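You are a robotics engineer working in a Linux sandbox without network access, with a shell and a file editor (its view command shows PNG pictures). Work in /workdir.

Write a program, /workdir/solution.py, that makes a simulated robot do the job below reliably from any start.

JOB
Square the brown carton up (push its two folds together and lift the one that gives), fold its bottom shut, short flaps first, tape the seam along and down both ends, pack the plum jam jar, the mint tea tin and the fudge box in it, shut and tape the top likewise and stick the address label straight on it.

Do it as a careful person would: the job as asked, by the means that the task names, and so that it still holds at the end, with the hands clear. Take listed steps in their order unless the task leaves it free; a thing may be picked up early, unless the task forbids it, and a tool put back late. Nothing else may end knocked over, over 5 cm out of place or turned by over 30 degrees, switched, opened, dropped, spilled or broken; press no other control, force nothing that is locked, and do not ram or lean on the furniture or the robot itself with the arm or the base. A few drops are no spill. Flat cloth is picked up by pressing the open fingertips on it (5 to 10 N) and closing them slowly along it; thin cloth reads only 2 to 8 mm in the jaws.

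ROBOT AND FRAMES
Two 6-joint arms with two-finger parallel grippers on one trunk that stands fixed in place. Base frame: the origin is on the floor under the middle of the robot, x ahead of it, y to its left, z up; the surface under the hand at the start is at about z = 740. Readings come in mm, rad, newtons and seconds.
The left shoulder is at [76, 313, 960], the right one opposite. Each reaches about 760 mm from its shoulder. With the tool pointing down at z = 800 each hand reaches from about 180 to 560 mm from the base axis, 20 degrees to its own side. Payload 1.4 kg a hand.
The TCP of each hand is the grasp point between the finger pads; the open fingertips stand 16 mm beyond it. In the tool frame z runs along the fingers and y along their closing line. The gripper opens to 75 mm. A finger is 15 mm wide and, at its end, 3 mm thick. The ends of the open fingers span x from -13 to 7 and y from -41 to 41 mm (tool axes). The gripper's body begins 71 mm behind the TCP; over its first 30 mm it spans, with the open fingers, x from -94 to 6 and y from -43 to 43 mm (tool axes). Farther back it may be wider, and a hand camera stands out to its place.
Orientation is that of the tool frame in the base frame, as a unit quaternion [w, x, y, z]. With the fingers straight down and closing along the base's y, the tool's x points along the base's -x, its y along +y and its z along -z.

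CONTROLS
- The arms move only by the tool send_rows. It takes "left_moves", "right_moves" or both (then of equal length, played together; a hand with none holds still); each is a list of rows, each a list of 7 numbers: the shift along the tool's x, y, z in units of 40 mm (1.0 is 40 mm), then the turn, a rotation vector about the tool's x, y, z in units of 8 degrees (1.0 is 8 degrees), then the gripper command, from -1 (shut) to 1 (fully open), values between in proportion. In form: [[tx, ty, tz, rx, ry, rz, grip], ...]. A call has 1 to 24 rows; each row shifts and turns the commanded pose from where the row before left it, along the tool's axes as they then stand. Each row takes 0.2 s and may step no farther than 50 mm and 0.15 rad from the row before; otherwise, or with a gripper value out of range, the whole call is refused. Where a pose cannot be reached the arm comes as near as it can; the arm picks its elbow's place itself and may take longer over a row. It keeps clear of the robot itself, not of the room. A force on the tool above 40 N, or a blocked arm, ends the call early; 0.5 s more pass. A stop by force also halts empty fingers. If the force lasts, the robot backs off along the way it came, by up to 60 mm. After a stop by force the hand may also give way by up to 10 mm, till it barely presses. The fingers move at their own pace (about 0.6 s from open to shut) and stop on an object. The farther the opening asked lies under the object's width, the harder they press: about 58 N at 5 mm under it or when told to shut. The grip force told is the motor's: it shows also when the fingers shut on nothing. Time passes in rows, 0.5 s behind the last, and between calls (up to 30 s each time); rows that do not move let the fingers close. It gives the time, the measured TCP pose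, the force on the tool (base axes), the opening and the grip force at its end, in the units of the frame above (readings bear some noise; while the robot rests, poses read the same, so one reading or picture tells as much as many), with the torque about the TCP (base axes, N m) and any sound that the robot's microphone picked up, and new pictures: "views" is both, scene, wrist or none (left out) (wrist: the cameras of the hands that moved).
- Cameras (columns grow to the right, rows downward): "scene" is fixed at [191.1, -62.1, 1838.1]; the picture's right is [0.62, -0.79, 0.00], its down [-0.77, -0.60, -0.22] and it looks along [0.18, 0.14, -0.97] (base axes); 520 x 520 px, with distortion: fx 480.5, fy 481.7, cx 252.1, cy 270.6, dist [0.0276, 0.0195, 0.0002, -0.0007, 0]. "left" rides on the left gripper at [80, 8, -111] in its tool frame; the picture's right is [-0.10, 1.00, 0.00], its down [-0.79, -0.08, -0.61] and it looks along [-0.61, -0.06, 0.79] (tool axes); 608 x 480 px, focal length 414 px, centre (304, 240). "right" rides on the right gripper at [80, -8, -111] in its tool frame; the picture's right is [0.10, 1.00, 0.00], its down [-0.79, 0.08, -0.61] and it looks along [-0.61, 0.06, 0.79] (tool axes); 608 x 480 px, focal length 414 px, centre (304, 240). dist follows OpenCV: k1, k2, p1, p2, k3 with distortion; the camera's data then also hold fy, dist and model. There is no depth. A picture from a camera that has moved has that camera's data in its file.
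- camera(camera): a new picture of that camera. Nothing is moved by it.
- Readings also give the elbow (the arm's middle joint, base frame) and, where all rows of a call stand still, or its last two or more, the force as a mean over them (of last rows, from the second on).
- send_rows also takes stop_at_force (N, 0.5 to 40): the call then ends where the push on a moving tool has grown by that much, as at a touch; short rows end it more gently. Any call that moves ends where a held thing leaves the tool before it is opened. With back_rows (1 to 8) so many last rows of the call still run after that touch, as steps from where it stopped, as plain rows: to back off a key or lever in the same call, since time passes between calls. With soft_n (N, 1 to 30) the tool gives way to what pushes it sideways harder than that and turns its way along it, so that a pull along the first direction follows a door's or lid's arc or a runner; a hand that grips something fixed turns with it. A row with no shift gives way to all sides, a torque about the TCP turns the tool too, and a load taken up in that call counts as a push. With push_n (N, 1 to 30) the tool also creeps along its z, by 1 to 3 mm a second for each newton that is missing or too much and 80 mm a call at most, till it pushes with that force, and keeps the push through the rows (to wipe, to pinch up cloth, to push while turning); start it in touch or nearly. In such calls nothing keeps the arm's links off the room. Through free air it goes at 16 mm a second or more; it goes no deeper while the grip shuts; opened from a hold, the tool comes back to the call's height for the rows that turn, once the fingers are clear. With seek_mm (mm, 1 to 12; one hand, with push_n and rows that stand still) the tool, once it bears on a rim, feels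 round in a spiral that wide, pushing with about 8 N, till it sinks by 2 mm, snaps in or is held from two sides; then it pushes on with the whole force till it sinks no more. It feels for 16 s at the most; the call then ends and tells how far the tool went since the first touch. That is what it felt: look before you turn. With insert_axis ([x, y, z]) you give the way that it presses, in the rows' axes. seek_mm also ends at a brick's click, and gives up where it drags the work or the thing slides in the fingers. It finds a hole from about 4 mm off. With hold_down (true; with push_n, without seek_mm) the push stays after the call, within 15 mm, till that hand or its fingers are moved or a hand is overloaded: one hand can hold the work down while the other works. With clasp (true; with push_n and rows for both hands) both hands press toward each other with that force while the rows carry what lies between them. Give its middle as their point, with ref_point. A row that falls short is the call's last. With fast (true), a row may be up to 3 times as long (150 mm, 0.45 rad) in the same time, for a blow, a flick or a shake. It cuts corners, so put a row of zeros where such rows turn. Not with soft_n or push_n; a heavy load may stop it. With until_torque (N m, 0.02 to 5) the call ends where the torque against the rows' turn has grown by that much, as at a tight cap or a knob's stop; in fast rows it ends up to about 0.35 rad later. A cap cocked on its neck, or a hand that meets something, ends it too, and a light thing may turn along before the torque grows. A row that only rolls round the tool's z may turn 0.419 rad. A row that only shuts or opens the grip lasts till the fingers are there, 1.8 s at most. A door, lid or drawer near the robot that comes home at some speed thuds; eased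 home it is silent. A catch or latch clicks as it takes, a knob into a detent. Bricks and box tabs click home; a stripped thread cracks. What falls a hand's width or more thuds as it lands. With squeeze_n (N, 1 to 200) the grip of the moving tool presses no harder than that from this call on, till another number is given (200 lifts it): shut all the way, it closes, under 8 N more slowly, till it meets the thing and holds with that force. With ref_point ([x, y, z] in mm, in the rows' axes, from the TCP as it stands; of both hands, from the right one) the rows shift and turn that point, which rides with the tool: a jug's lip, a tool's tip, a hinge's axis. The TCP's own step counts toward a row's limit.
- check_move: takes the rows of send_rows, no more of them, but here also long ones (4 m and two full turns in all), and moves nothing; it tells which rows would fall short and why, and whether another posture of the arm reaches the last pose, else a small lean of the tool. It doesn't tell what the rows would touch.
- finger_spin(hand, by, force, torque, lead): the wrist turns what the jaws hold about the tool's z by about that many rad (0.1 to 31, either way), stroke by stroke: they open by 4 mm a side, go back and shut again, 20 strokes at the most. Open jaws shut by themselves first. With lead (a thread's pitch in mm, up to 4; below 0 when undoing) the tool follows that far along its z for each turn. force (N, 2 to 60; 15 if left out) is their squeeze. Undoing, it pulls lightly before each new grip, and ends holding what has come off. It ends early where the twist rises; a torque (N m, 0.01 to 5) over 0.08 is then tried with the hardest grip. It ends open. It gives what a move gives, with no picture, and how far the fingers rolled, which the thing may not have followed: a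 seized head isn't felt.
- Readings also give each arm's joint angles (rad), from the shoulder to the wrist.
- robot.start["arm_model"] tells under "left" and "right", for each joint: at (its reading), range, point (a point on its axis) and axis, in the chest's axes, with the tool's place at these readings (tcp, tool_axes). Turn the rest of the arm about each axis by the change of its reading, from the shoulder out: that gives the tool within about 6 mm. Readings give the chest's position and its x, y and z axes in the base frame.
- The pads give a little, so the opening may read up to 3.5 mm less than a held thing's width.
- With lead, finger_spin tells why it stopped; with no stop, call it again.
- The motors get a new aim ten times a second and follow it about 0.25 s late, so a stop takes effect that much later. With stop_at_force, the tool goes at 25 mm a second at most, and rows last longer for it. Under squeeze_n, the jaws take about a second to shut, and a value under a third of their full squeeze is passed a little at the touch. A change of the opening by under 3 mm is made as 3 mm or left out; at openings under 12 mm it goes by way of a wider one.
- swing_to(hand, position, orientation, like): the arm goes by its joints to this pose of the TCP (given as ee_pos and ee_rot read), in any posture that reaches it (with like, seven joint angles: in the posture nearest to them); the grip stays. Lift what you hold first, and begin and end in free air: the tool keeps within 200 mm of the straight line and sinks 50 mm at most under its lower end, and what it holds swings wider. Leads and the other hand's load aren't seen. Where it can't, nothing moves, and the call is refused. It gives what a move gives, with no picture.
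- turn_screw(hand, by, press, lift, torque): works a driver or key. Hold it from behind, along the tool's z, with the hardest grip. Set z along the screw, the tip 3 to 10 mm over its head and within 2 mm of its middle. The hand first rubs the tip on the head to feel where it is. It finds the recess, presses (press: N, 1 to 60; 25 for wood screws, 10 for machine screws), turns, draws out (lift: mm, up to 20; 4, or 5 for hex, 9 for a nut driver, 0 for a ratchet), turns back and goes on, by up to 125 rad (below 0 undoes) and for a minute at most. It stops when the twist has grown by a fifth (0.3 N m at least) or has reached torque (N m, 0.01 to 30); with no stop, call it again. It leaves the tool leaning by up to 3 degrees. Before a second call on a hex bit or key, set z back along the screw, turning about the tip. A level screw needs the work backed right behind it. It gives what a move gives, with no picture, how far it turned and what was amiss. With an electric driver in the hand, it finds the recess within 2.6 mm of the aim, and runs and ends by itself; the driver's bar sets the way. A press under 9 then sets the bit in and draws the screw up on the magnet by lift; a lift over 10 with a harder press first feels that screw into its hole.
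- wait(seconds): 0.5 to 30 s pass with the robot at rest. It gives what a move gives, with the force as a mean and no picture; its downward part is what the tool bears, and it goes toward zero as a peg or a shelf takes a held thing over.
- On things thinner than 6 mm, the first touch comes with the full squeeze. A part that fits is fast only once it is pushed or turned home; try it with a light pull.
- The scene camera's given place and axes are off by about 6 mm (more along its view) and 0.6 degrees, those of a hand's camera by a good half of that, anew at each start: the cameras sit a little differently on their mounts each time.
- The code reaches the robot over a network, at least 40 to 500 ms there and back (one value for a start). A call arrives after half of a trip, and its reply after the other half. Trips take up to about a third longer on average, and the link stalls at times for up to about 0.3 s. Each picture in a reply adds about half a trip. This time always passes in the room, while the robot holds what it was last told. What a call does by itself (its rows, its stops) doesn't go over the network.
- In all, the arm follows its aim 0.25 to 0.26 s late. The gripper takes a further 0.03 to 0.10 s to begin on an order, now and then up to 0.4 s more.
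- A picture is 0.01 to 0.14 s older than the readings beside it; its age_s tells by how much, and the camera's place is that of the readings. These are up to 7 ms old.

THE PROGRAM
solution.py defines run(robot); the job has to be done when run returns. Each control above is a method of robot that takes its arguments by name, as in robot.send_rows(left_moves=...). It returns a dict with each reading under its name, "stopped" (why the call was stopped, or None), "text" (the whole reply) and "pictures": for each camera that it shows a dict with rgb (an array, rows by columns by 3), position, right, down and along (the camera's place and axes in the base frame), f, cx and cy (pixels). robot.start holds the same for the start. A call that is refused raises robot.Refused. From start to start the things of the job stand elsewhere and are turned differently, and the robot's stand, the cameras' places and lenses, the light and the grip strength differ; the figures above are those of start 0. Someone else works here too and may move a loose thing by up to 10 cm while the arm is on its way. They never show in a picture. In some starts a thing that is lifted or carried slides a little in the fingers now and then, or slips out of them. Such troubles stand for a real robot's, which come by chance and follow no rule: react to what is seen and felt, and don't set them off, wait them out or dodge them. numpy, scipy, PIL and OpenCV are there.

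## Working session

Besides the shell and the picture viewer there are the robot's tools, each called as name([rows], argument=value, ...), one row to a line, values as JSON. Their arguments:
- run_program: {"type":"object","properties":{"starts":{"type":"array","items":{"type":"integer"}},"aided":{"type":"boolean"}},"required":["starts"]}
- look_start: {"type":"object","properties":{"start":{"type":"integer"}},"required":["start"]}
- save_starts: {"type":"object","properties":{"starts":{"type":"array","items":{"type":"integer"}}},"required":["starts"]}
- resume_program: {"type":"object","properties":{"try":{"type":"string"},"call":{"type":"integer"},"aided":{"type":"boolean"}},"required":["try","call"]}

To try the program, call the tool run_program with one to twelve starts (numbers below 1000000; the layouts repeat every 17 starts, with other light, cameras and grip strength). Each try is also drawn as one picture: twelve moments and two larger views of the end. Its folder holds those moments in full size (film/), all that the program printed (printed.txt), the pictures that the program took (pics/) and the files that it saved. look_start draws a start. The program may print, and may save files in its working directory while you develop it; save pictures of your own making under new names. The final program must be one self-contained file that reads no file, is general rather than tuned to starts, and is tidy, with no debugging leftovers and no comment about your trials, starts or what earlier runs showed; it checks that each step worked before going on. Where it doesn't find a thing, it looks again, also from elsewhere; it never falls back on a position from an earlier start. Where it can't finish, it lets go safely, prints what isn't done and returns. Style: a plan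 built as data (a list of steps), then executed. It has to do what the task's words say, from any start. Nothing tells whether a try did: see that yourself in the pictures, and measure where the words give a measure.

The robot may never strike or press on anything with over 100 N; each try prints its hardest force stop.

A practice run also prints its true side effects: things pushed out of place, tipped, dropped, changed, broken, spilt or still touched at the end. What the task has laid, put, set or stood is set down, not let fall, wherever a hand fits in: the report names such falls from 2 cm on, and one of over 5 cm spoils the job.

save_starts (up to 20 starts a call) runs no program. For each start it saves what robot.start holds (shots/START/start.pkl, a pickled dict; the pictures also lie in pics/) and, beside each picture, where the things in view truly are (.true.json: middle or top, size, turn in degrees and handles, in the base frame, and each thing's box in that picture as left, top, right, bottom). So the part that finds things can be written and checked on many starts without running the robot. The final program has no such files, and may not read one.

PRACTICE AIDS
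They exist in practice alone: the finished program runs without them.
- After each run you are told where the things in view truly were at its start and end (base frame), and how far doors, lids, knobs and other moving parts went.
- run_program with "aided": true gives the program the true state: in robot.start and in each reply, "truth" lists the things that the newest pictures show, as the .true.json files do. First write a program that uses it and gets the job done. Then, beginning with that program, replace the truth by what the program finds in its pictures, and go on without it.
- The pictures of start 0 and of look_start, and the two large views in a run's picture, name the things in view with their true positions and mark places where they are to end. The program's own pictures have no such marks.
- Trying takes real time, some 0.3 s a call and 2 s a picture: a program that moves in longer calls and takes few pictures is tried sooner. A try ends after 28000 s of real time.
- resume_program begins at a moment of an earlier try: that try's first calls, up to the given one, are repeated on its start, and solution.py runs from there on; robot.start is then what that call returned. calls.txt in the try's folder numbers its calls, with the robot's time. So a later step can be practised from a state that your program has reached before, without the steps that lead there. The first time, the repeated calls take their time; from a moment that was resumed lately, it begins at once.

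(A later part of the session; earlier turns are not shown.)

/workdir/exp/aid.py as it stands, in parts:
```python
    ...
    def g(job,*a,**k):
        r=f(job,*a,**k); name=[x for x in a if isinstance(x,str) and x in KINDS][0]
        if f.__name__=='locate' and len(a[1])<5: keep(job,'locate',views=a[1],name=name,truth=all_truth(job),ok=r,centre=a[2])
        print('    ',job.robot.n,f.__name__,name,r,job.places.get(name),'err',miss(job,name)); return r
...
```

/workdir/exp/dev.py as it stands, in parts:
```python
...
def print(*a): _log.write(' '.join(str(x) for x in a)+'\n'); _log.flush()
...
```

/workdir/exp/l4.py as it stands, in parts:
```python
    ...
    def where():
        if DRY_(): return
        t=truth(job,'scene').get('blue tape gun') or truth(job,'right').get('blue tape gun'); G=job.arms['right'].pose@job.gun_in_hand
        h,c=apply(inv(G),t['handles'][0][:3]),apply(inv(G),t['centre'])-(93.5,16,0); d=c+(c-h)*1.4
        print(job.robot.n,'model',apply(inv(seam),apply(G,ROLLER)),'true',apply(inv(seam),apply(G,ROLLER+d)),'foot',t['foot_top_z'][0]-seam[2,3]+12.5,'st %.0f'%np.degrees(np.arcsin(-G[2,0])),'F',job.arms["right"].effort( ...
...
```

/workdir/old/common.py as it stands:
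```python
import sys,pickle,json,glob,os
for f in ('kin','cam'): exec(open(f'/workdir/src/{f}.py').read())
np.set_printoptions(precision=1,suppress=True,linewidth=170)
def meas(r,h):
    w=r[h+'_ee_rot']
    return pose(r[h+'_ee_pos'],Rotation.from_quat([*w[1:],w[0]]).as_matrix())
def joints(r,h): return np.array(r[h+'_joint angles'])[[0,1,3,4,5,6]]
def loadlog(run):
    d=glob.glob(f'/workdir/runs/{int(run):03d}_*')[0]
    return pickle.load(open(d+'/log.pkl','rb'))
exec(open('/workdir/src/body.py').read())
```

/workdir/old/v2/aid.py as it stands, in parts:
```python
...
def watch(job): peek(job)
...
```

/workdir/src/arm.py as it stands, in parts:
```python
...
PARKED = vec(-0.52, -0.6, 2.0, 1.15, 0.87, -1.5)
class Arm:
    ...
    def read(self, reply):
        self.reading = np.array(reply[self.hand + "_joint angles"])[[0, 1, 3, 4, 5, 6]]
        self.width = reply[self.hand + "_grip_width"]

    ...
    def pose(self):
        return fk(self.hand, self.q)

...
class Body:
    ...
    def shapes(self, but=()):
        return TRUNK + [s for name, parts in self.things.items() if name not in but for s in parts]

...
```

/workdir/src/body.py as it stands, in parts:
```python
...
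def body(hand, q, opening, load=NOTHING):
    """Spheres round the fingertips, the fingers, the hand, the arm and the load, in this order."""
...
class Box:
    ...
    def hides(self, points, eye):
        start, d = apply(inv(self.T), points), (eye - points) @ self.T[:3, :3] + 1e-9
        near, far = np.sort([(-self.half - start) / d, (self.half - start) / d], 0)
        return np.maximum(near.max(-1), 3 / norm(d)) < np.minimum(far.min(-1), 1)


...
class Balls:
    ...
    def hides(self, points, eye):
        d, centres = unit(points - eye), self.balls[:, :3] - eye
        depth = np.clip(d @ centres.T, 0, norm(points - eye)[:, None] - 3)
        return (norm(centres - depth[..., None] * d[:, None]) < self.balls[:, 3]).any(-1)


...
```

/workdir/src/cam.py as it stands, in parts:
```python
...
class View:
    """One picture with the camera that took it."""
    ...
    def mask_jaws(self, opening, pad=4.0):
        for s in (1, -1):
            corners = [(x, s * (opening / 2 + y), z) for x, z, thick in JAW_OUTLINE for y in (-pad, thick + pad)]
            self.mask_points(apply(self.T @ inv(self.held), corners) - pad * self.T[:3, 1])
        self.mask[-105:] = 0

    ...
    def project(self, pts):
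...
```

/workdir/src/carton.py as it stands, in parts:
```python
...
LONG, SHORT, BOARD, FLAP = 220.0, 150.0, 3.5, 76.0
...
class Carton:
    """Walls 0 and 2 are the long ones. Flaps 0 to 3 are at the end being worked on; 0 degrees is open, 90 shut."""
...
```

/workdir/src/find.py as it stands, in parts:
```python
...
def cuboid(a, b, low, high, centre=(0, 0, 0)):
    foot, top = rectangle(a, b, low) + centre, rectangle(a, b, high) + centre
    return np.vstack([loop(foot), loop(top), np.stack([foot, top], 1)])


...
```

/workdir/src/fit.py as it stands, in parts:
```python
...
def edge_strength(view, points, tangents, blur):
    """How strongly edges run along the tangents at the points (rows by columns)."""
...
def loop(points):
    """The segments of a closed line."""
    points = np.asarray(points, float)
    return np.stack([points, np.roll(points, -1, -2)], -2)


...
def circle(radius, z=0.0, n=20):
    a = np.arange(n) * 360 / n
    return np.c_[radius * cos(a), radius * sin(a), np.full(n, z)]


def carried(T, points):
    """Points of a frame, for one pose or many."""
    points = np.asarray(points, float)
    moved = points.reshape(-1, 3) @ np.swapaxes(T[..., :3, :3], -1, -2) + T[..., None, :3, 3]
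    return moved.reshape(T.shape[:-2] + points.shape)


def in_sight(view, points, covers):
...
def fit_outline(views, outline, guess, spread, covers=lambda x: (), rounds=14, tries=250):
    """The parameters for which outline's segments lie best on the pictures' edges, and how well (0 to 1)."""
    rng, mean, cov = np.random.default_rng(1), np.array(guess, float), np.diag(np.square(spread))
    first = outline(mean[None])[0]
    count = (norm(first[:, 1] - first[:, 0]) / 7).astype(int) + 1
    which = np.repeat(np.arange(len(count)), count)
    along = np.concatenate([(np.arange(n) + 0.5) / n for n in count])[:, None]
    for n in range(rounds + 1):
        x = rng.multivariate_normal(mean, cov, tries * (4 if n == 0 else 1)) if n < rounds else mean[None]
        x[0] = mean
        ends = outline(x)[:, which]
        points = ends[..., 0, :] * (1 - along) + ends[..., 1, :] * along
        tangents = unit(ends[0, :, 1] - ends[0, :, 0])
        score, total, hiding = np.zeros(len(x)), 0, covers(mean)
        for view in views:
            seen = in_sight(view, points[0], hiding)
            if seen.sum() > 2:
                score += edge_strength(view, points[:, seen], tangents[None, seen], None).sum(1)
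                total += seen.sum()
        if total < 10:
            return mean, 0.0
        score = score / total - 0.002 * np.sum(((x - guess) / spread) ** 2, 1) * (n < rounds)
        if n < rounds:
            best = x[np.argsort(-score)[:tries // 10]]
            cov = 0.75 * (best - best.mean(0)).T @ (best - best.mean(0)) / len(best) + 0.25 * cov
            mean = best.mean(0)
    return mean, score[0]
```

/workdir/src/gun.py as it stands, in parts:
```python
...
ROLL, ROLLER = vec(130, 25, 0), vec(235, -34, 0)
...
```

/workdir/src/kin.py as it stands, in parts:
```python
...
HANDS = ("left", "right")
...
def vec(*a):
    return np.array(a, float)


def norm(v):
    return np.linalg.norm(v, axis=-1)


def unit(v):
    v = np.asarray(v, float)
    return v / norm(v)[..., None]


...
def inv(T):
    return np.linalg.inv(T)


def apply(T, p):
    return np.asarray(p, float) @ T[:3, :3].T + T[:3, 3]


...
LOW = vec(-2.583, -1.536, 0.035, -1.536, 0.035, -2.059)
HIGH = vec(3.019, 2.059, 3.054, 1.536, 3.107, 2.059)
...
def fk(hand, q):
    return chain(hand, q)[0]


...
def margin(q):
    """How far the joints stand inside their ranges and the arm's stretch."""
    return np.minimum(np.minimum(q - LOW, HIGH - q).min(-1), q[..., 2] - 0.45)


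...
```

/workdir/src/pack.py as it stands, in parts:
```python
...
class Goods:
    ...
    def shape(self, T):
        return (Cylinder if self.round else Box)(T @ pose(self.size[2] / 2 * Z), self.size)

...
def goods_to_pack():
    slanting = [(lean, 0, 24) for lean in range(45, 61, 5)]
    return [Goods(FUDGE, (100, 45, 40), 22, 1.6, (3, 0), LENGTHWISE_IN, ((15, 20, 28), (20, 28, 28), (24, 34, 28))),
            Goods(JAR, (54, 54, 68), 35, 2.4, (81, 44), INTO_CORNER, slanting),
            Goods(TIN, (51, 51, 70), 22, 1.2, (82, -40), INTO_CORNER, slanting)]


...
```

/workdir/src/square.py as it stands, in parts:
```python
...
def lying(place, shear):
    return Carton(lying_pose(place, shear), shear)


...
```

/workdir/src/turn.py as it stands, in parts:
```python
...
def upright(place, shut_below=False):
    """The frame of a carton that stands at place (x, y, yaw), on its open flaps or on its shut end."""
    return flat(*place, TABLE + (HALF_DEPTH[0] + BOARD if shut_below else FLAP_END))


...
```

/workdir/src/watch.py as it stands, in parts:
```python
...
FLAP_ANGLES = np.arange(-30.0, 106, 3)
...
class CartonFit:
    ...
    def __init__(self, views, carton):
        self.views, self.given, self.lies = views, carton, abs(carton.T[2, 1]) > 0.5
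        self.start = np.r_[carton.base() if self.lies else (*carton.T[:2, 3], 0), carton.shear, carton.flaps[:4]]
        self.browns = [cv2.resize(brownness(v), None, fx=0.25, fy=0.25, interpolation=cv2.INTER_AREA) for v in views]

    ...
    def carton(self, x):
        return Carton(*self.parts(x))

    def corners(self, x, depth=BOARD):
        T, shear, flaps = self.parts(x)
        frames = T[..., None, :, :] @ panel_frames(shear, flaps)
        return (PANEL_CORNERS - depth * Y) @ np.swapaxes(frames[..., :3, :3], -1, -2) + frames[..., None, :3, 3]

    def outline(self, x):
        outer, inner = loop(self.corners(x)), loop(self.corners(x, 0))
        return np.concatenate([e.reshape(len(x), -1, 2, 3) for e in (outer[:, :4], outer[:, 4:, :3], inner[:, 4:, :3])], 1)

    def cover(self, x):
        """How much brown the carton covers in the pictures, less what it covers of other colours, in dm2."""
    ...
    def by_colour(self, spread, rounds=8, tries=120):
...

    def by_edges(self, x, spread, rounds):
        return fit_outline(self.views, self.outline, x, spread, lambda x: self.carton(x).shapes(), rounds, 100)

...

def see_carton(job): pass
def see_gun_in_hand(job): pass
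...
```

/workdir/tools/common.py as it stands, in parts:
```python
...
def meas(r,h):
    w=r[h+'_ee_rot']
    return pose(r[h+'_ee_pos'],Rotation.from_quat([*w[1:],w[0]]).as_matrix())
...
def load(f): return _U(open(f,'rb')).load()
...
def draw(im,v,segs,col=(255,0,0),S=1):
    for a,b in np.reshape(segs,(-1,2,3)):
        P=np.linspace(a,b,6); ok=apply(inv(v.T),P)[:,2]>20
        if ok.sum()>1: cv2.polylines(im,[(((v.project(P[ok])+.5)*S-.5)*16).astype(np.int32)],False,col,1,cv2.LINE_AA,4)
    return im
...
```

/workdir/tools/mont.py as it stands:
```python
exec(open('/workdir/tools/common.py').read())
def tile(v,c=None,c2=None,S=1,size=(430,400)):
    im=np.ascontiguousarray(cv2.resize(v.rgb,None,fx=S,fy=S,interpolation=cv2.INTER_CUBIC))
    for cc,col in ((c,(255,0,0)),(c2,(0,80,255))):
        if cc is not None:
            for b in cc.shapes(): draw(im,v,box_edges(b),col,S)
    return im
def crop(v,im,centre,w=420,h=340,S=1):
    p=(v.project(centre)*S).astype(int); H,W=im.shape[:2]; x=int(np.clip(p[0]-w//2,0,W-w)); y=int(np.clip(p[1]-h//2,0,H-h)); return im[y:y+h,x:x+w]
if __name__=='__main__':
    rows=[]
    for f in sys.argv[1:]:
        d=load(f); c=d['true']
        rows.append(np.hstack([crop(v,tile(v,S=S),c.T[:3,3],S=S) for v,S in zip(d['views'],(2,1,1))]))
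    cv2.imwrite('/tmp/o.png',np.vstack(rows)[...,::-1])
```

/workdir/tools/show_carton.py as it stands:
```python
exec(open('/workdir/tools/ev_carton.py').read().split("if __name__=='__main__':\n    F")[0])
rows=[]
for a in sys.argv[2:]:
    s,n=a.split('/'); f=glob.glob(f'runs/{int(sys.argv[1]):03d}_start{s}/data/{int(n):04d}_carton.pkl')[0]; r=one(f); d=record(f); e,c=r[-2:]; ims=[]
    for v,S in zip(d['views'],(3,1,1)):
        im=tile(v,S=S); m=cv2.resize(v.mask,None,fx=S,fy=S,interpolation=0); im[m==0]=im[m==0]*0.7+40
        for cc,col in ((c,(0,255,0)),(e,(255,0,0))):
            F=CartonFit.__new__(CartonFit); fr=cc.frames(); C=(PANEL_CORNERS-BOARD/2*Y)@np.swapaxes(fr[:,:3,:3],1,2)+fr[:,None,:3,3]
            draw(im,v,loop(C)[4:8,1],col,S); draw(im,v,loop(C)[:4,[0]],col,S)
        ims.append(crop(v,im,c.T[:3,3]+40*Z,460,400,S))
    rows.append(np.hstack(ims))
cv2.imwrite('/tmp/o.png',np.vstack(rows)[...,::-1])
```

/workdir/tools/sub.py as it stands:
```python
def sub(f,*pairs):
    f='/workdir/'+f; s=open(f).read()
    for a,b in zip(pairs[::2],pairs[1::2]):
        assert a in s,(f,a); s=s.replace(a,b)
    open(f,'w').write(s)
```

View /tmp/o.png

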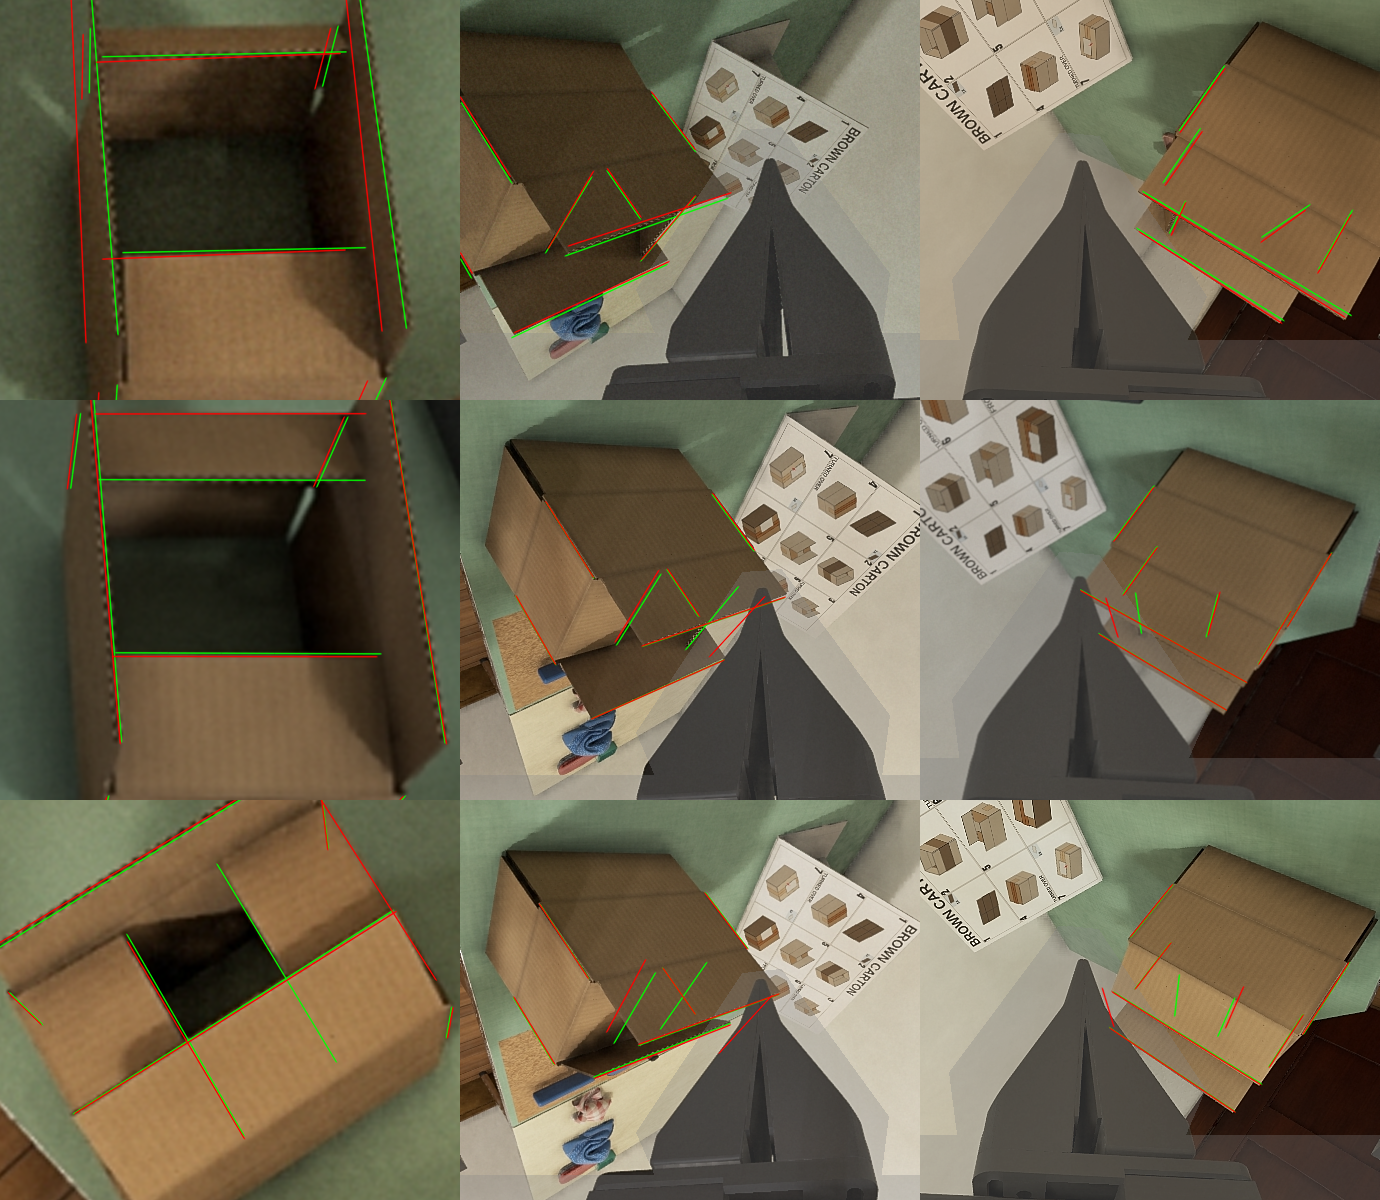

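```bash
cd /workdir; cat > /tmp/e.py <<'E'
exec(open('/workdir/tools/sub.py').read())
s=open('/workdir/src/watch.py').read()
a=s.index('    def by_edges'); b=s.index('def see_carton')
s=s[:a]+'''    def by_edges(self, x, spread):
        return fit_outline(self.views, self.outline, x, spread, lambda x: self.carton(x).shapes(), 9, 150)

    def flap_angle(self, x, k):
        """The angle at which a flap's edges show best, where they are in sight and no other edge runs along them."""
        options = np.tile(x, (len(FLAP_ANGLES), 1))
        options[:, 4 + k] = FLAP_ANGLES
        edges = loop(self.corners(options, BOARD / 2))
        points, tangents = along_segments(edges[:, 4 + k, :3], 7)
        others = along_segments(np.delete(edges[0], 4 + k, 0).reshape(1, -1, 2, 3), 3)[0][0]
        covers = self.carton(x).shapes(but=(4 + k,))
        score = 12 * self.cover(options) - np.minimum(abs(FLAP_ANGLES - self.given.flaps[k]), 20) / 20
        for view in self.views:
            seen = in_sight(view, points.reshape(-1, 3), covers).reshape(points.shape[:2])
            taken = cdist(view.project(points[seen]), view.project(np.vstack([others[in_sight(view, others, covers)], 9e3 * Z]))).min(1) < 2.5
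            strength = edge_strength(view, points, tangents, 1.3)[seen] - 0.12
            score += np.bincount(np.nonzero(seen)[0], np.where(taken, np.minimum(strength, 0.04), strength), len(score))
        return FLAP_ANGLES[score.argmax()]

    def refined(self, x):
        for spread in (vec(5, 5, 2.5, 3, *[5] * 4), vec(2.5, 2.5, 1, 2, *[3] * 4)):
            for k in (0, 2, 1, 3) * self.open:
                x[4 + k] = self.flap_angle(x, k)
            x, score = self.by_edges(x, spread)
        return self.carton(x), score

    def fit(self, reach):
        """The carton as it shows, and how well."""
        x = self.by_colour(vec(reach, reach, reach / 3, 30 if self.lies else 3, *[25 if self.open else 1] * 4))
        starts = [x, self.by_edges(x, vec(7, 7, 3, 3, *[8] * 4))[0], self.start.copy()]
        return max(map(self.refined, starts), key=lambda option: option[1])


'''+s[b:]
open('/workdir/src/watch.py','w').write(s)
sub('src/watch.py','''        self.start = np.r_''','''        self.open = bool(carton.T[2, 2] > 0.9)
        self.start = np.r_''')
sub('src/fit.py','''def carried(T, points):''','''def along_segments(segments, step):
    """Points along many sets of like segments, and the direction at each."""
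    count = (norm(segments[0, :, 1] - segments[0, :, 0]) / step).astype(int) + 1
    share = np.concatenate([(np.arange(n) + 0.5) / n for n in count])[:, None]
    starts, ways = (np.repeat(a, count, 1) for a in (segments[:, :, 0], segments[:, :, 1] - segments[:, :, 0]))
    return starts + share * ways, unit(ways)


def carried(T, points):''','''    first = outline(mean[None])[0]
    count = (norm(first[:, 1] - first[:, 0]) / 7).astype(int) + 1
    which = np.repeat(np.arange(len(count)), count)
    along = np.concatenate([(np.arange(n) + 0.5) / n for n in count])[:, None]
''','','''        ends = outline(x)[:, which]
        points = ends[..., 0, :] * (1 - along) + ends[..., 1, :] * along
        tangents = unit(ends[0, :, 1] - ends[0, :, 0])
''','''        points, tangents = along_segments(outline(x), 7)
''','tangents[None, seen]','tangents[:1, seen]')
E
python3 /tmp/e.py; OMP_NUM_THREADS=1 timeout 570 python3 tools/ev_carton.py 'runs/091*/data/*carton.pkl'
```

```text
103 0111 set the carton square    [-0.9  3.6 -1.7] [-0.3 -0.1 -0.2] -2 [-1  0 -1  0] [0 0 1 0] 0.41
104 0049 find the things          [-3.2 -0.1 -2.5] [-0.3 -0.2 -0.2] -2 [-3  0 -2 -1] [0 0 0 0] 0.49
104 0061 flat carton within reach [-4.8  0.5 -2.2] [-0.2  0.2  0.2] -1 [ 0  2 -3 -2] [0 0 0 0] 0.49
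104 0070 flat carton within reach [-3.6  0.2 -2.1] [ 0.1 -0.1  0. ] -1 [-1  1 -1 -1] [0 0 0 0] 0.48
104 0092 lift the fold that gives [-4.2  0.3 -1.8] [-0.2 -0.1 -0. ] -1 [ 0  0 -1 -2] [0 0 1 0] 0.48
105 0124 and the carton bottom up [ 1.  -0.8  0.3] [0.1 0.  0.3] 0 [ 0  0 -8 -2] [1 0 0 0] 0.32
105 0147 bottom's near short flap [ 1.2 -0.6  0. ] [0.  0.  0.2] -0 [ -3   1  -6 106] [ -1   0   0 101] 0.31
105 0158  bottom's far short flap [ 0.8 -0.7 -0. ] [-0.2 -0.1  0.2] -0 [ 6 26 -5 93] [-1 36  0 88] 0.32
105 0178 bottom's first long flap [ 0.7 -0.1  0.1] [0.3 0.1 0.5] -1 [ 6 37 -5 93] [-1 36  0 88] 0.25
105 0196 bottom's first long flap [ 0.8 -2.2  0.2] [-0.5  0.  -0.1] -0 [46 86 -1 96] [45 84  0 88] 0.28
105 0274 tape the bottom          [-0.2  0.9  0. ] [-0.2 -0.   0.8] 0 [82 90 85 89] [90 90 90 90] 0.30
106 0207 bottom's first long flap [-0.7  2.1  0.1] [-0.1 -0.3  0. ] -1 [ 44  83   0 101] [46 84  0 89] 0.38
106 0220 ottom's second long flap [-0.4  1.8 -0.1] [0.1 0.2 0.1] -2 [45 84 46 98] [47 84 46 88] 0.38
106 0288 tape the bottom          [-0.9  3.   0.2] [-0.1 -0.2  0.3] -1 [ 97  17  51 103] [90 90 90 90] 0.32
106 0445 he top's near short flap [1.6 0.5 0.1] [0.  0.  0.5] 1 [ 0  3  0 46] [ 1  0  0 54] 0.33
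106 0500 he top's first long flap [-0.8 -0.6 -0.1] [0.3 0.2 0.7] -3 [-1 82 47 91] [-1 55 46 88] 0.35
106 0518 he top's first long flap [-0.9 -0.3 -0.1] [-0.   0.   0.7] -3 [-3 81 50 90] [-1 55 49 88] 0.35
106 0536 he top's first long flap [-1.1 -0.3  0. ] [-0.   0.   0.7] -3 [-2 81 49 90] [-1 55 49 88] 0.34
107 0265 tape the bottom          [ 0.2  1.5 -0.1] [ 0.  -0.1  0.6] 0 [95 95 82 92] [90 90 90 90] 0.34
110 0049 find the things          [-4.2 -0.6 -0.5] [0.2 0.1 0. ] 1 [ 1  2 -4 -4] [0 0 0 0] 0.44
111 0049 find the things          [-0.9  0.2  0.3] [-0.3  0.2 -0.3] 0 [11  1 -4 -1] [0 0 0 0] 0.44
111 0059 flat carton within reach [-1.1 -0.6  4.7] [-2.6  0.1 -0.1] 0 [-1  3 -1  0] [0 0 0 0] 0.45
112 0193 bottom's first long flap [-0.1  0.1  0.1] [ 0.  -0.  -0.3] 1 [ 45 105  -1 105] [47 84  0 88] 0.42
112 0206 ottom's second long flap [0.2 0.7 0.1] [0.4 0.1 0.1] 0 [ 45  84  46 105] [47 86 47 87] 0.44
112 0275 tape the bottom          [ 0.3 -0.6  0.1] [ 0.1 -0.   0.1] 1 [ 82  99  54 102] [90 90 90 90] 0.38
112 0442 the top's far short flap [-1.3 -1.   0. ] [0.  0.  0.1] 1 [ 2 53 -1 88] [ 0  0  0 87] 0.39
112 0453 the top's far short flap [-1.6 -1.2 -0. ] [ 0.1 -0.  -0.1] 1 [ 0 59 -2 88] [ 0  0  0 87] 0.39
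112 0464 the top's far short flap [-1.9 -1.5 -0. ] [-0.   0.1 -0. ] 1 [ 0 61 -1 88] [ 0  0  0 87] 0.38
114 0049 find the things          [-1.4 -0.5 -2.2] [-0.1 -0.1 -0. ] -2 [-7  1  0  0] [0 0 0 0] 0.43
114 0112 set the carton square    [-3.8  1.8 -0.3] [-0.1 -0.   0.4] 0 [-5  3 -1 -9] [0 0 1 0] 0.35
114 0120 set the carton square    [-4.6 -0.4  0.1] [-0.2  0.1  0.2] 1 [ 0  2 -1 -3] [0 0 1 0] 0.37
114 0128 set the carton square    [-4.   1.4 -0.1] [-0.1  0.1  0.4] 0 [ 0  3 -1 -5] [0 0 1 0] 0.36
116 0064 flat carton within reach [-0.2  0.4  5.5] [-2.3  0.4  0.1] 1 [ 0  0  4 -2] [0 0 0 0] 0.38
116 0074 flat carton within reach [-0.7  1.9  5.7] [-2.4 -0.3  0.6] 1 [ 0  1  4 -2] [0 0 0 0] 0.36
116 0092 lift the fold that gives [-1.3  0.6  5.8] [-2.5 -0.3  0.3] 1 [ 0  3  2 -2] [0 0 0 0] 0.37
131 pos [2.  4.  6.1] rot [0.3 0.6 2.6] score [25.1 32.8 38.3 49. ] t 4.295401593201033
```

```bash
cd /workdir; OMP_NUM_THREADS=1 python3 tools/show_carton.py 91 106/288 105/158 104/61; sed -n 45,119p src/calib.py
```

```text
            rows += [(n, i, *found[i][0][k]) for i, k in group]
    return np.reshape(rows, (-1, 4))


def triangulate(cameras, point, view, rays):
    """The points, and by how much (rad) each ray misses its point."""
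    R, origin = cameras[view, :3, :3], cameras[view, :3, 3]
    d = unit(np.einsum("nij,nj->ni", R, rays))
    across = np.eye(3) - d[:, :, None] * d[:, None, :]
    A, b = np.zeros((point.max() + 1, 3, 3)), np.zeros((point.max() + 1, 3))
    np.add.at(A, point, across)
    np.add.at(b, point, np.einsum("nij,nj->ni", across, origin))
    P = np.linalg.solve(A + 1e-9 * np.eye(3), b[..., None])[..., 0]
    c = np.einsum("nji,nj->ni", R, P[point] - origin)
    return P, c[:, :2] / np.maximum(c[:, 2:], 50) - rays[:, :2]


def fingertip_pixels(views):
    """Where the open fingers end: they are dark in every picture, the background is not."""
    bright = np.sort([v.rgb.max(2) for v in views], 0)[-2].astype(np.float32)
    bright, tips = cv2.GaussianBlur(bright, (0, 0), 0.7), []
    for u, v in views[0].project(apply(views[0].T @ inv(views[0].held), SEEN_TIPS)).astype(int):
        patch = cv2.resize(bright[v - 40:v + 45, u - 45:u + 45], None, fx=4, fy=4)
        dark = patch < (np.percentile(patch, 3) + np.median(patch[:120])) / 2 + 5
        _, labels = cv2.connectedComponents(dark.astype(np.uint8))
        rows, cols = np.nonzero(labels == np.bincount(labels[-1][dark[-1]], minlength=1).argmax())
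        end = rows < rows.min() + 8
        tips.append((u - 45 + (cols[end].mean() - 1.5) / 4, v - 40 + (rows.min() - 1.5) / 4))
    return np.array(tips)


def calibrate(views, arms):
    """Fit each arm's offsets so that all pictures agree; gives the points that they share."""
    tracks = feature_tracks(views)
    if len(tracks) < 300:
        raise Failed("the pictures share too little to calibrate the arms")
    side = np.array([HANDS.index(v.hand) for v in views])
    readings, held, K = np.array([v.reading for v in views]), np.array([v.held for v in views]), views[0].K
    point, view = np.unique(tracks[:, 0], return_inverse=True)[1], tracks[:, 1].astype(int)
    rays = np.c_[(tracks[:, 2:] + 0.5 - K[:2, 2]) / K[0, 0], np.ones(len(tracks))]
    tips = [(fingertip_pixels([v for v in views if v.hand == h]) + 0.5 - K[:2, 2]) / K[0, 0] for h in HANDS]
    rest = [ik(h, pose(arm_base(h) + vec(300, 0, -50), FINGERS_DOWN)) for h in HANDS]
    spread = np.r_[DOUBT, DOUBT, np.full(6 * len(views), PLAY)]

    def unpack(x):
        own, play = (x * spread)[:30].reshape(2, 15), (x * spread)[30:].reshape(-1, 6)
        offsets, mounts = np.radians(own[:, :6]), pose(own[:, 6:9], from_rotvec(own[:, 9:12]))
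        shifts = own[:, 12:] + [(fk(h, q) - fk(h, q + o))[:3, 3] + 3 * Z for h, q, o in zip(HANDS, rest, offsets)]
        q = readings + offsets[side] + np.radians(play)
        tools = [shifted(fk(h, q), shift - BASE_SHIFT[h]) for h, shift in zip(HANDS, shifts)]
        return offsets, mounts, shifts, np.where(side[:, None, None], tools[1], tools[0]) @ held @ mounts[side]

    def misses(x):
        _, mounts, _, cameras = unpack(x)
        P, miss = triangulate(cameras, point, view, rays)
        seen = [apply(inv(held[side == k][0] @ mounts[k]), SEEN_TIPS) for k in (0, 1)]
        fingers = np.vstack([c[:, :2] / c[:, 2:] - t for c, t in zip(seen, tips)])
        return np.r_[miss.ravel() / 0.0012, fingers.ravel() / 0.003], P, miss

    x = np.zeros(len(spread))
    for n, scale in enumerate((20, 10, 6, 4, 3, 2, 2, 2)):
        free = np.eye(len(x))[:30 if n < 4 else None]
        e = misses(x)[0]
        w = 1 / np.sqrt(1 + (e / scale) ** 2)
        J = np.array([(misses(x + 1e-3 * d)[0] - e) * w for d in free]) / 1e-3
        x = x - np.linalg.solve(J @ J.T + np.eye(len(free)), J @ (e * w) + free @ x) @ free
    _, P, miss = misses(x)
    if np.median(norm(miss)) > 0.002:
        raise Failed("the arms' pictures do not agree")
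    offsets, mounts, shifts, cameras = unpack(x)
    for k, h in enumerate(HANDS):
        arms[h].recalibrate(offsets[k], mounts[k], shifts[k])
    for v, T in zip(views, cameras):
        v.T = T
    return P[np.bincount(point, norm(miss)) / np.bincount(point) < 0.002]
```

View /tmp/o.png

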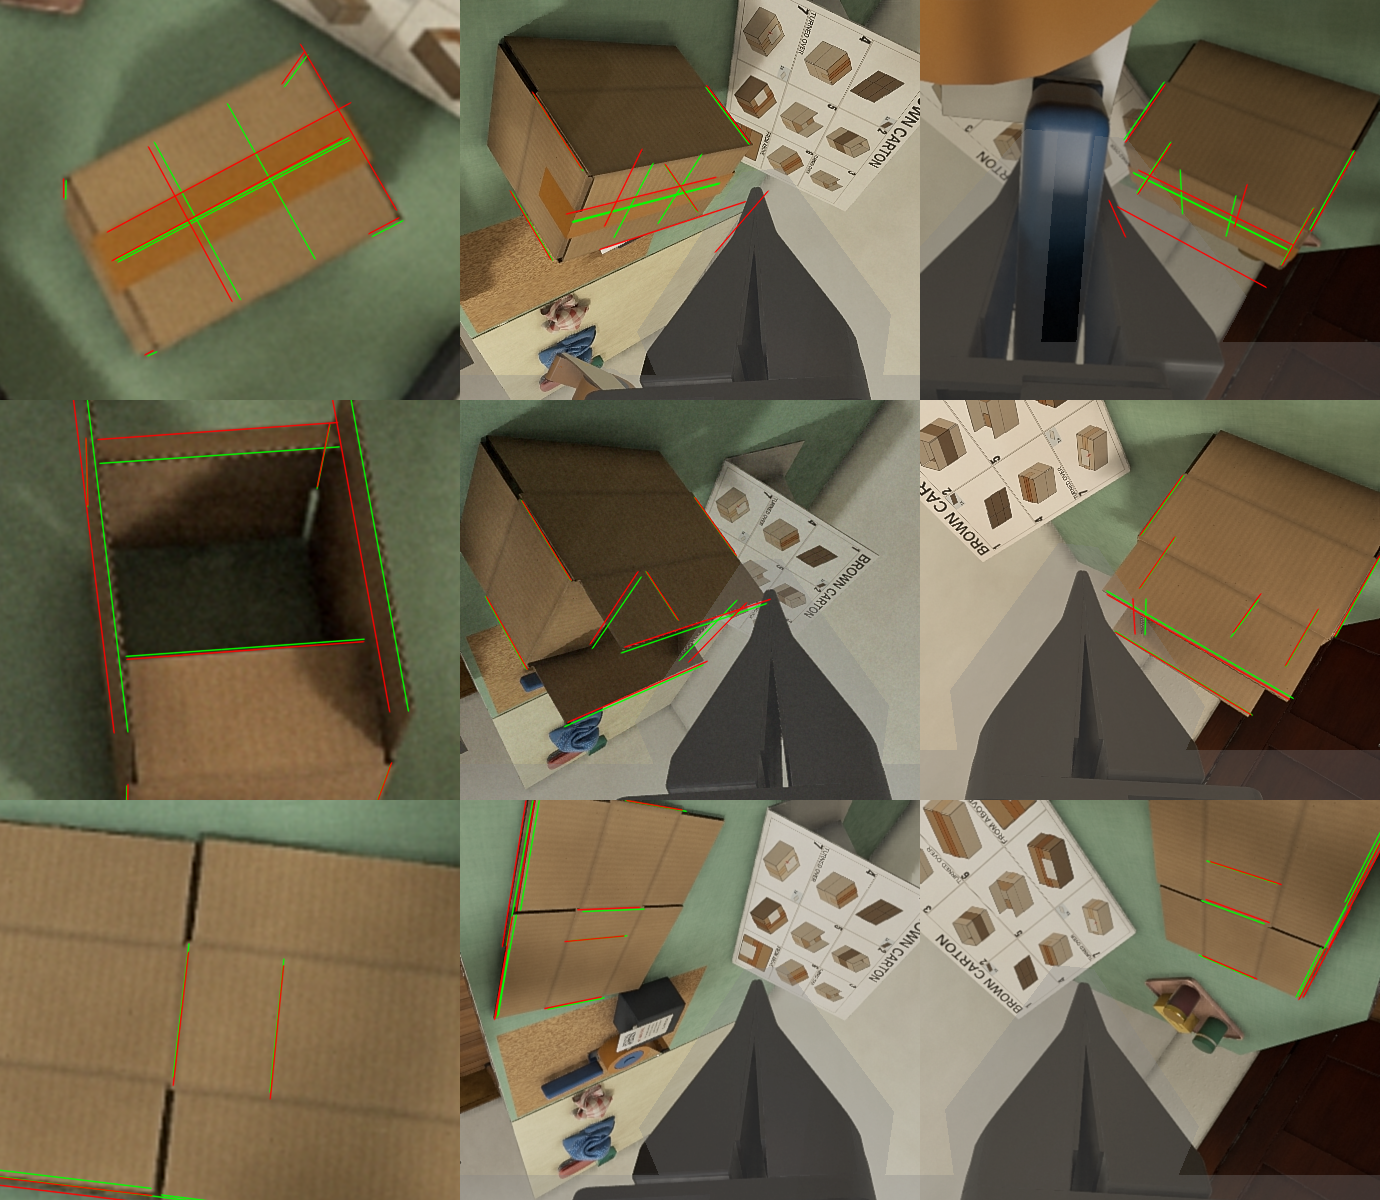

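```bash
cd /workdir; cat > /tmp/a.py <<'E'
exec(open('/workdir/tools/common.py').read())
S=[]
for s in range(17):
    r=pickle.load(open(f'shots/{s}/start.pkl','rb')); S.append(r['pictures']['scene']['position'])
S=np.array(S); print(S.round()[:17].astype(int).tolist())
r=pickle.load(open('shots/0/start.pkl','rb'))
V={h:View(r['pictures'][h]) for h in HANDS}; held={h:inv(meas(r,h))@V[h].T for h in HANDS}
for h in HANDS: V[h].held=held[h]; V[h].mask_jaws(0)
cs=[Carton(upright(p,b)) for p in ((440,55,-15),(420,20,-25),(480,70,-10)) for b in (0,1)]
P=np.vstack([corners(c)[::3] for c in cs]); top=P[P[:,2]>900]; L=np.vstack([corners(lying((440,60,-10),s))[::3] for s in (2,50,90)])
def rate(q,show=False):
    out=0
    for h in HANDS:
        v=V[h]; v.T=fk(h,q)@held[h]; B=body(h,q,0)
        a,b,c=[in_sight(v,p,()).mean() for p in (P,top,L)]
        d=vec(445,45,960)-v.T[:3,3]; el=np.degrees(np.arcsin(-d[2]/norm(d)))
        hid=np.mean([Balls(B+vec(0,0,0,5)).hides(top[::3],e).mean() for e in S])
        inner=np.min(abs(B[:,1])-B[:,3]); low=np.min(B[:-1,2]-B[:-1,3])
        if show: print(h,'cam',v.T[:3,3],'seen %.2f %.2f %.2f'%(a,b,c),'el %.0f dist %.0f hid %.3f inner %.0f low %.0f'%(el,norm(d),hid,inner,low),'tcp',fk(h,q)[:3,3],'margin %.2f'%margin(q))
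        out+=2*a+4*b+c+min(el,32)/15-12*hid-max(norm(d)-480,0)/150-max(245-inner,0)/40-max(0.2-margin(q),0)*20
    return out
rate(PARKED,True)
from scipy.optimize import differential_evolution
res=differential_evolution(lambda q:-rate(q),list(zip(LOW+.2,HIGH-.2)),maxiter=45,popsize=12,seed=1,x0=PARKED,polish=False); np.set_printoptions(precision=2); print(res.x,-res.fun,rate(PARKED)); np.set_printoptions(precision=0); rate(res.x,True)
E
OMP_NUM_THREADS=1 timeout 500 python3 /tmp/a.py
```

```text
[[191, -62, 1838], [23, 93, 1857], [300, -501, 1643], [140, 266, 1809], [38, -301, 2121], [83, 316, 2119], [274, 193, 1807], [290, 128, 1867], [223, 280, 1831], [108, 180, 1812], [249, 118, 1857], [712, 435, 1533], [210, -636, 1490], [129, -87, 1908], [180, 69, 1813], [53, 85, 2107], [214, 28, 1854]]
left cam [ 214.5  456.  1114.9] seen 0.89 0.83 0.79 el 18 dist 496 hid 0.000 inner 188 low 910 tcp [ 294.1  349.1 1086.5] margin 0.39
right cam [ 214.6 -456.1 1114.9] seen 0.86 0.62 0.89 el 16 dist 573 hid 0.013 inner 188 low 910 tcp [ 294.1 -349.1 1086.5] margin 0.39
[ 1.   -1.16  1.89  1.16  2.14 -1.38] 15.094312710417256 9.510819965091333
left cam [ 142.  420. 1256.] seen 0.89 1.00 0.86 el 32 dist 566 hid 0.000 inner 233 low 910 tcp [ 207.  305. 1221.] margin 0.37
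right cam [ 142. -420. 1257.] seen 0.97 0.95 0.89 el 28 dist 629 hid 0.000 inner 233 low 910 tcp [ 207. -305. 1221.] margin 0.37
```

```bash
cd /workdir; ls runs/*/data/*gunheld.pkl runs/*/data/*goodsheld.pkl | sed 's/runs.//;s/_start/_/;s/.data//;s/.pkl//' | tr '\n' ' '; grep -h "gun off\|held [fpm]" runs/091*/out.txt; cat > /tmp/a.py <<'E'
exec(open('/workdir/tools/mont.py').read().split("if __name__")[0])
rows=[]
for f in sorted(glob.glob('runs/091*/data/*gunheld.pkl'))[1:4:2]:
    d=load(f); G=d['G']; ims=[]
    for v in d['views']:
        S=3 if not v.hand else 1; im=tile(v,S=S)
        E=np.vstack([loop(circle(r,z,24)+c) for c,r,w in ((ROLL,54.5,25),(ROLL,37.6,25),(ROLLER,12,25)) for z in (-w,w)])
        draw(im,v,apply(G,E),(255,0,0),S); ims.append(crop(v,im,apply(G,ROLL/2+ROLLER/2),440,420,S))
    rows.append(np.hstack([ims[0],*(ims[2:]+ims[1:2]*2)[:2]]))
cv2.imwrite('/tmp/o.png',np.vstack(rows)[...,::-1])
E
python3 /tmp/a.py
```

```text
087_6/0284_gunheld 090_6/0407_goodsheld 090_6/0440_goodsheld 090_6/0481_goodsheld 090_6/0625_gunheld 091_105/0245_gunheld 091_105/0331_goodsheld 091_105/0361_goodsheld 091_105/0391_goodsheld 091_106/0256_gunheld 091_106/0343_goodsheld 091_106/0376_goodsheld 091_106/0389_goodsheld 091_106/0419_goodsheld 091_107/0233_gunheld 091_112/0242_gunheld 091_112/0331_goodsheld 091_112/0361_goodsheld 091_112/0392_goodsheld      gun off handle [ 4.3 -6.   5.6] centre [ 4.5 -3.8  4.5] roller [ 4.9 -0.6  2.8]
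     held fudge box [-5.5 -2.4 -1. ] tilt 14 w 43.3
     held plum jam jar [ 0.8 -3.4 -2.6] tilt 14 w 53.3
     held mint tea tin [ 3.  -1.2 -1.4] tilt 6 w 50.0
     gun off handle [ 4.5 -3.5  4.6] centre [ 4.6 -1.4  4.2] roller [4.8 1.5 3.8]
     held fudge box [-1.7  1.3  0.6] tilt 15 w 43.4
     held plum jam jar [-16.7   1.6   0.5] tilt 14 w 52.5
     held plum jam jar [-18.1   2.   -1.5] tilt 16 w 51.7
     held mint tea tin [-7.7  3.7  0.3] tilt 10 w 50.3
     gun off handle [6.6 0.4 4.6] centre [6.4 1.1 5.8] roller [6.1 2.  7.5]
     gun off handle [ 5.3 -4.   6.8] centre [ 5.5 -2.8  5.4] roller [ 5.8 -1.2  3.5]
     held fudge box [ 1.3 -1.5 -1.4] tilt 16 w 43.6
     held plum jam jar [ 1.  -2.1 -3.7] tilt 14 w 52.8
     held mint tea tin [-5.3 -1.3 -5.4] tilt 8 w 49.8
```

View /tmp/o.png

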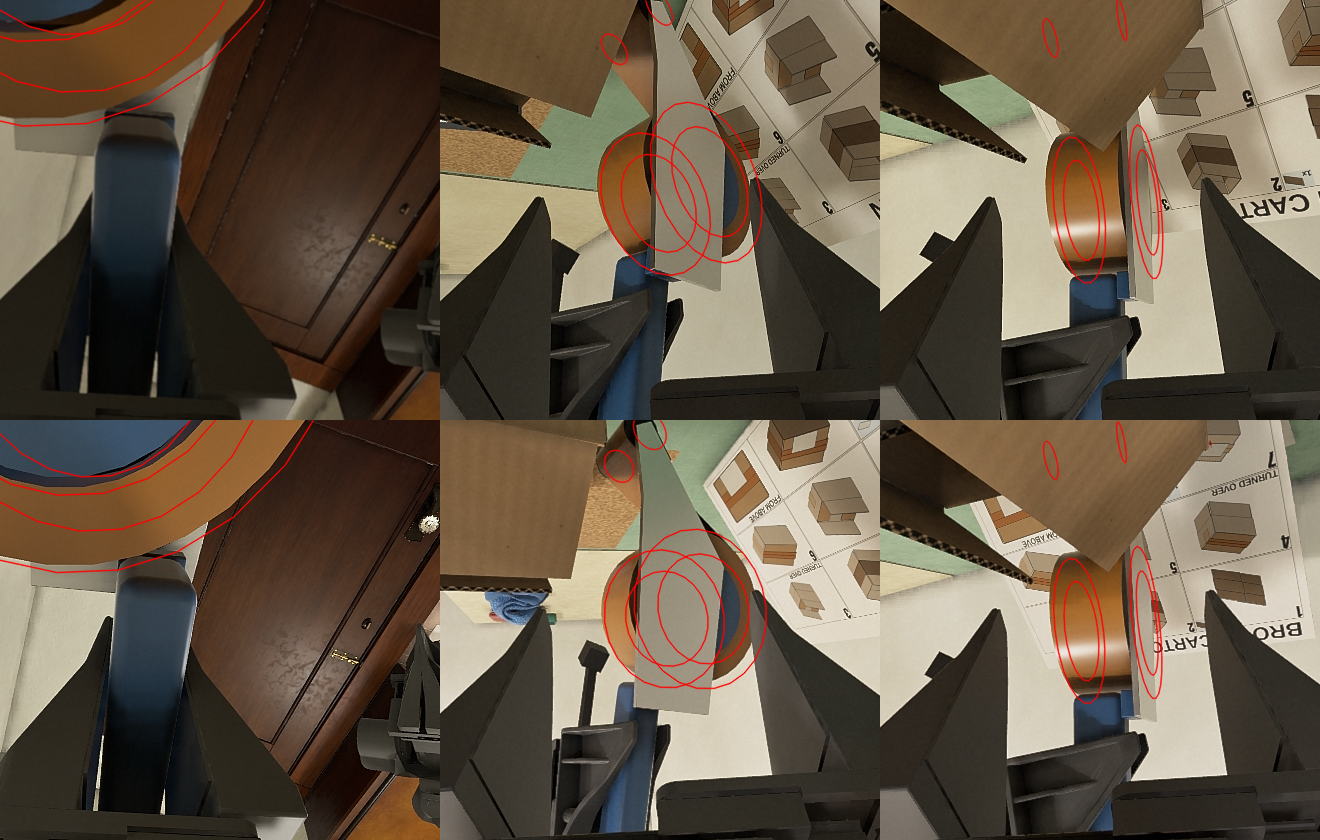

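```bash
cd /workdir; cat > /tmp/a.py <<'E'
exec(open('/workdir/tools/mont.py').read().split("if __name__")[0])
ims=[]; GD={g.name:g for g in goods_to_pack()}
for f in sorted(glob.glob('runs/091*/data/*goodsheld.pkl')):
    if '0389' in f: continue
    d=load(f); v=d['views'][0]; g=GD[d['name']]; im=tile(v); r=g.size[0]/2
    E=np.vstack([loop(circle(r,z,24)) for z in (0,g.size[2])]) if g.round else cuboid(100,45,0,40)
    draw(im,v,apply(d['F'],E),(255,0,0)); F=pose(np.array(d['truth']['centre'])-d['F'][:3,2]*g.size[2]/2,d['F'][:3,:3]); draw(im,v,apply(F,E),(0,255,0))
    ims.append(im[60:440,90:520])
cv2.imwrite('/tmp/o.png',np.vstack([np.hstack(ims[k:k+3]) for k in (0,3,6)])[...,::-1])
E
python3 /tmp/a.py
```

```text
(no output)
```

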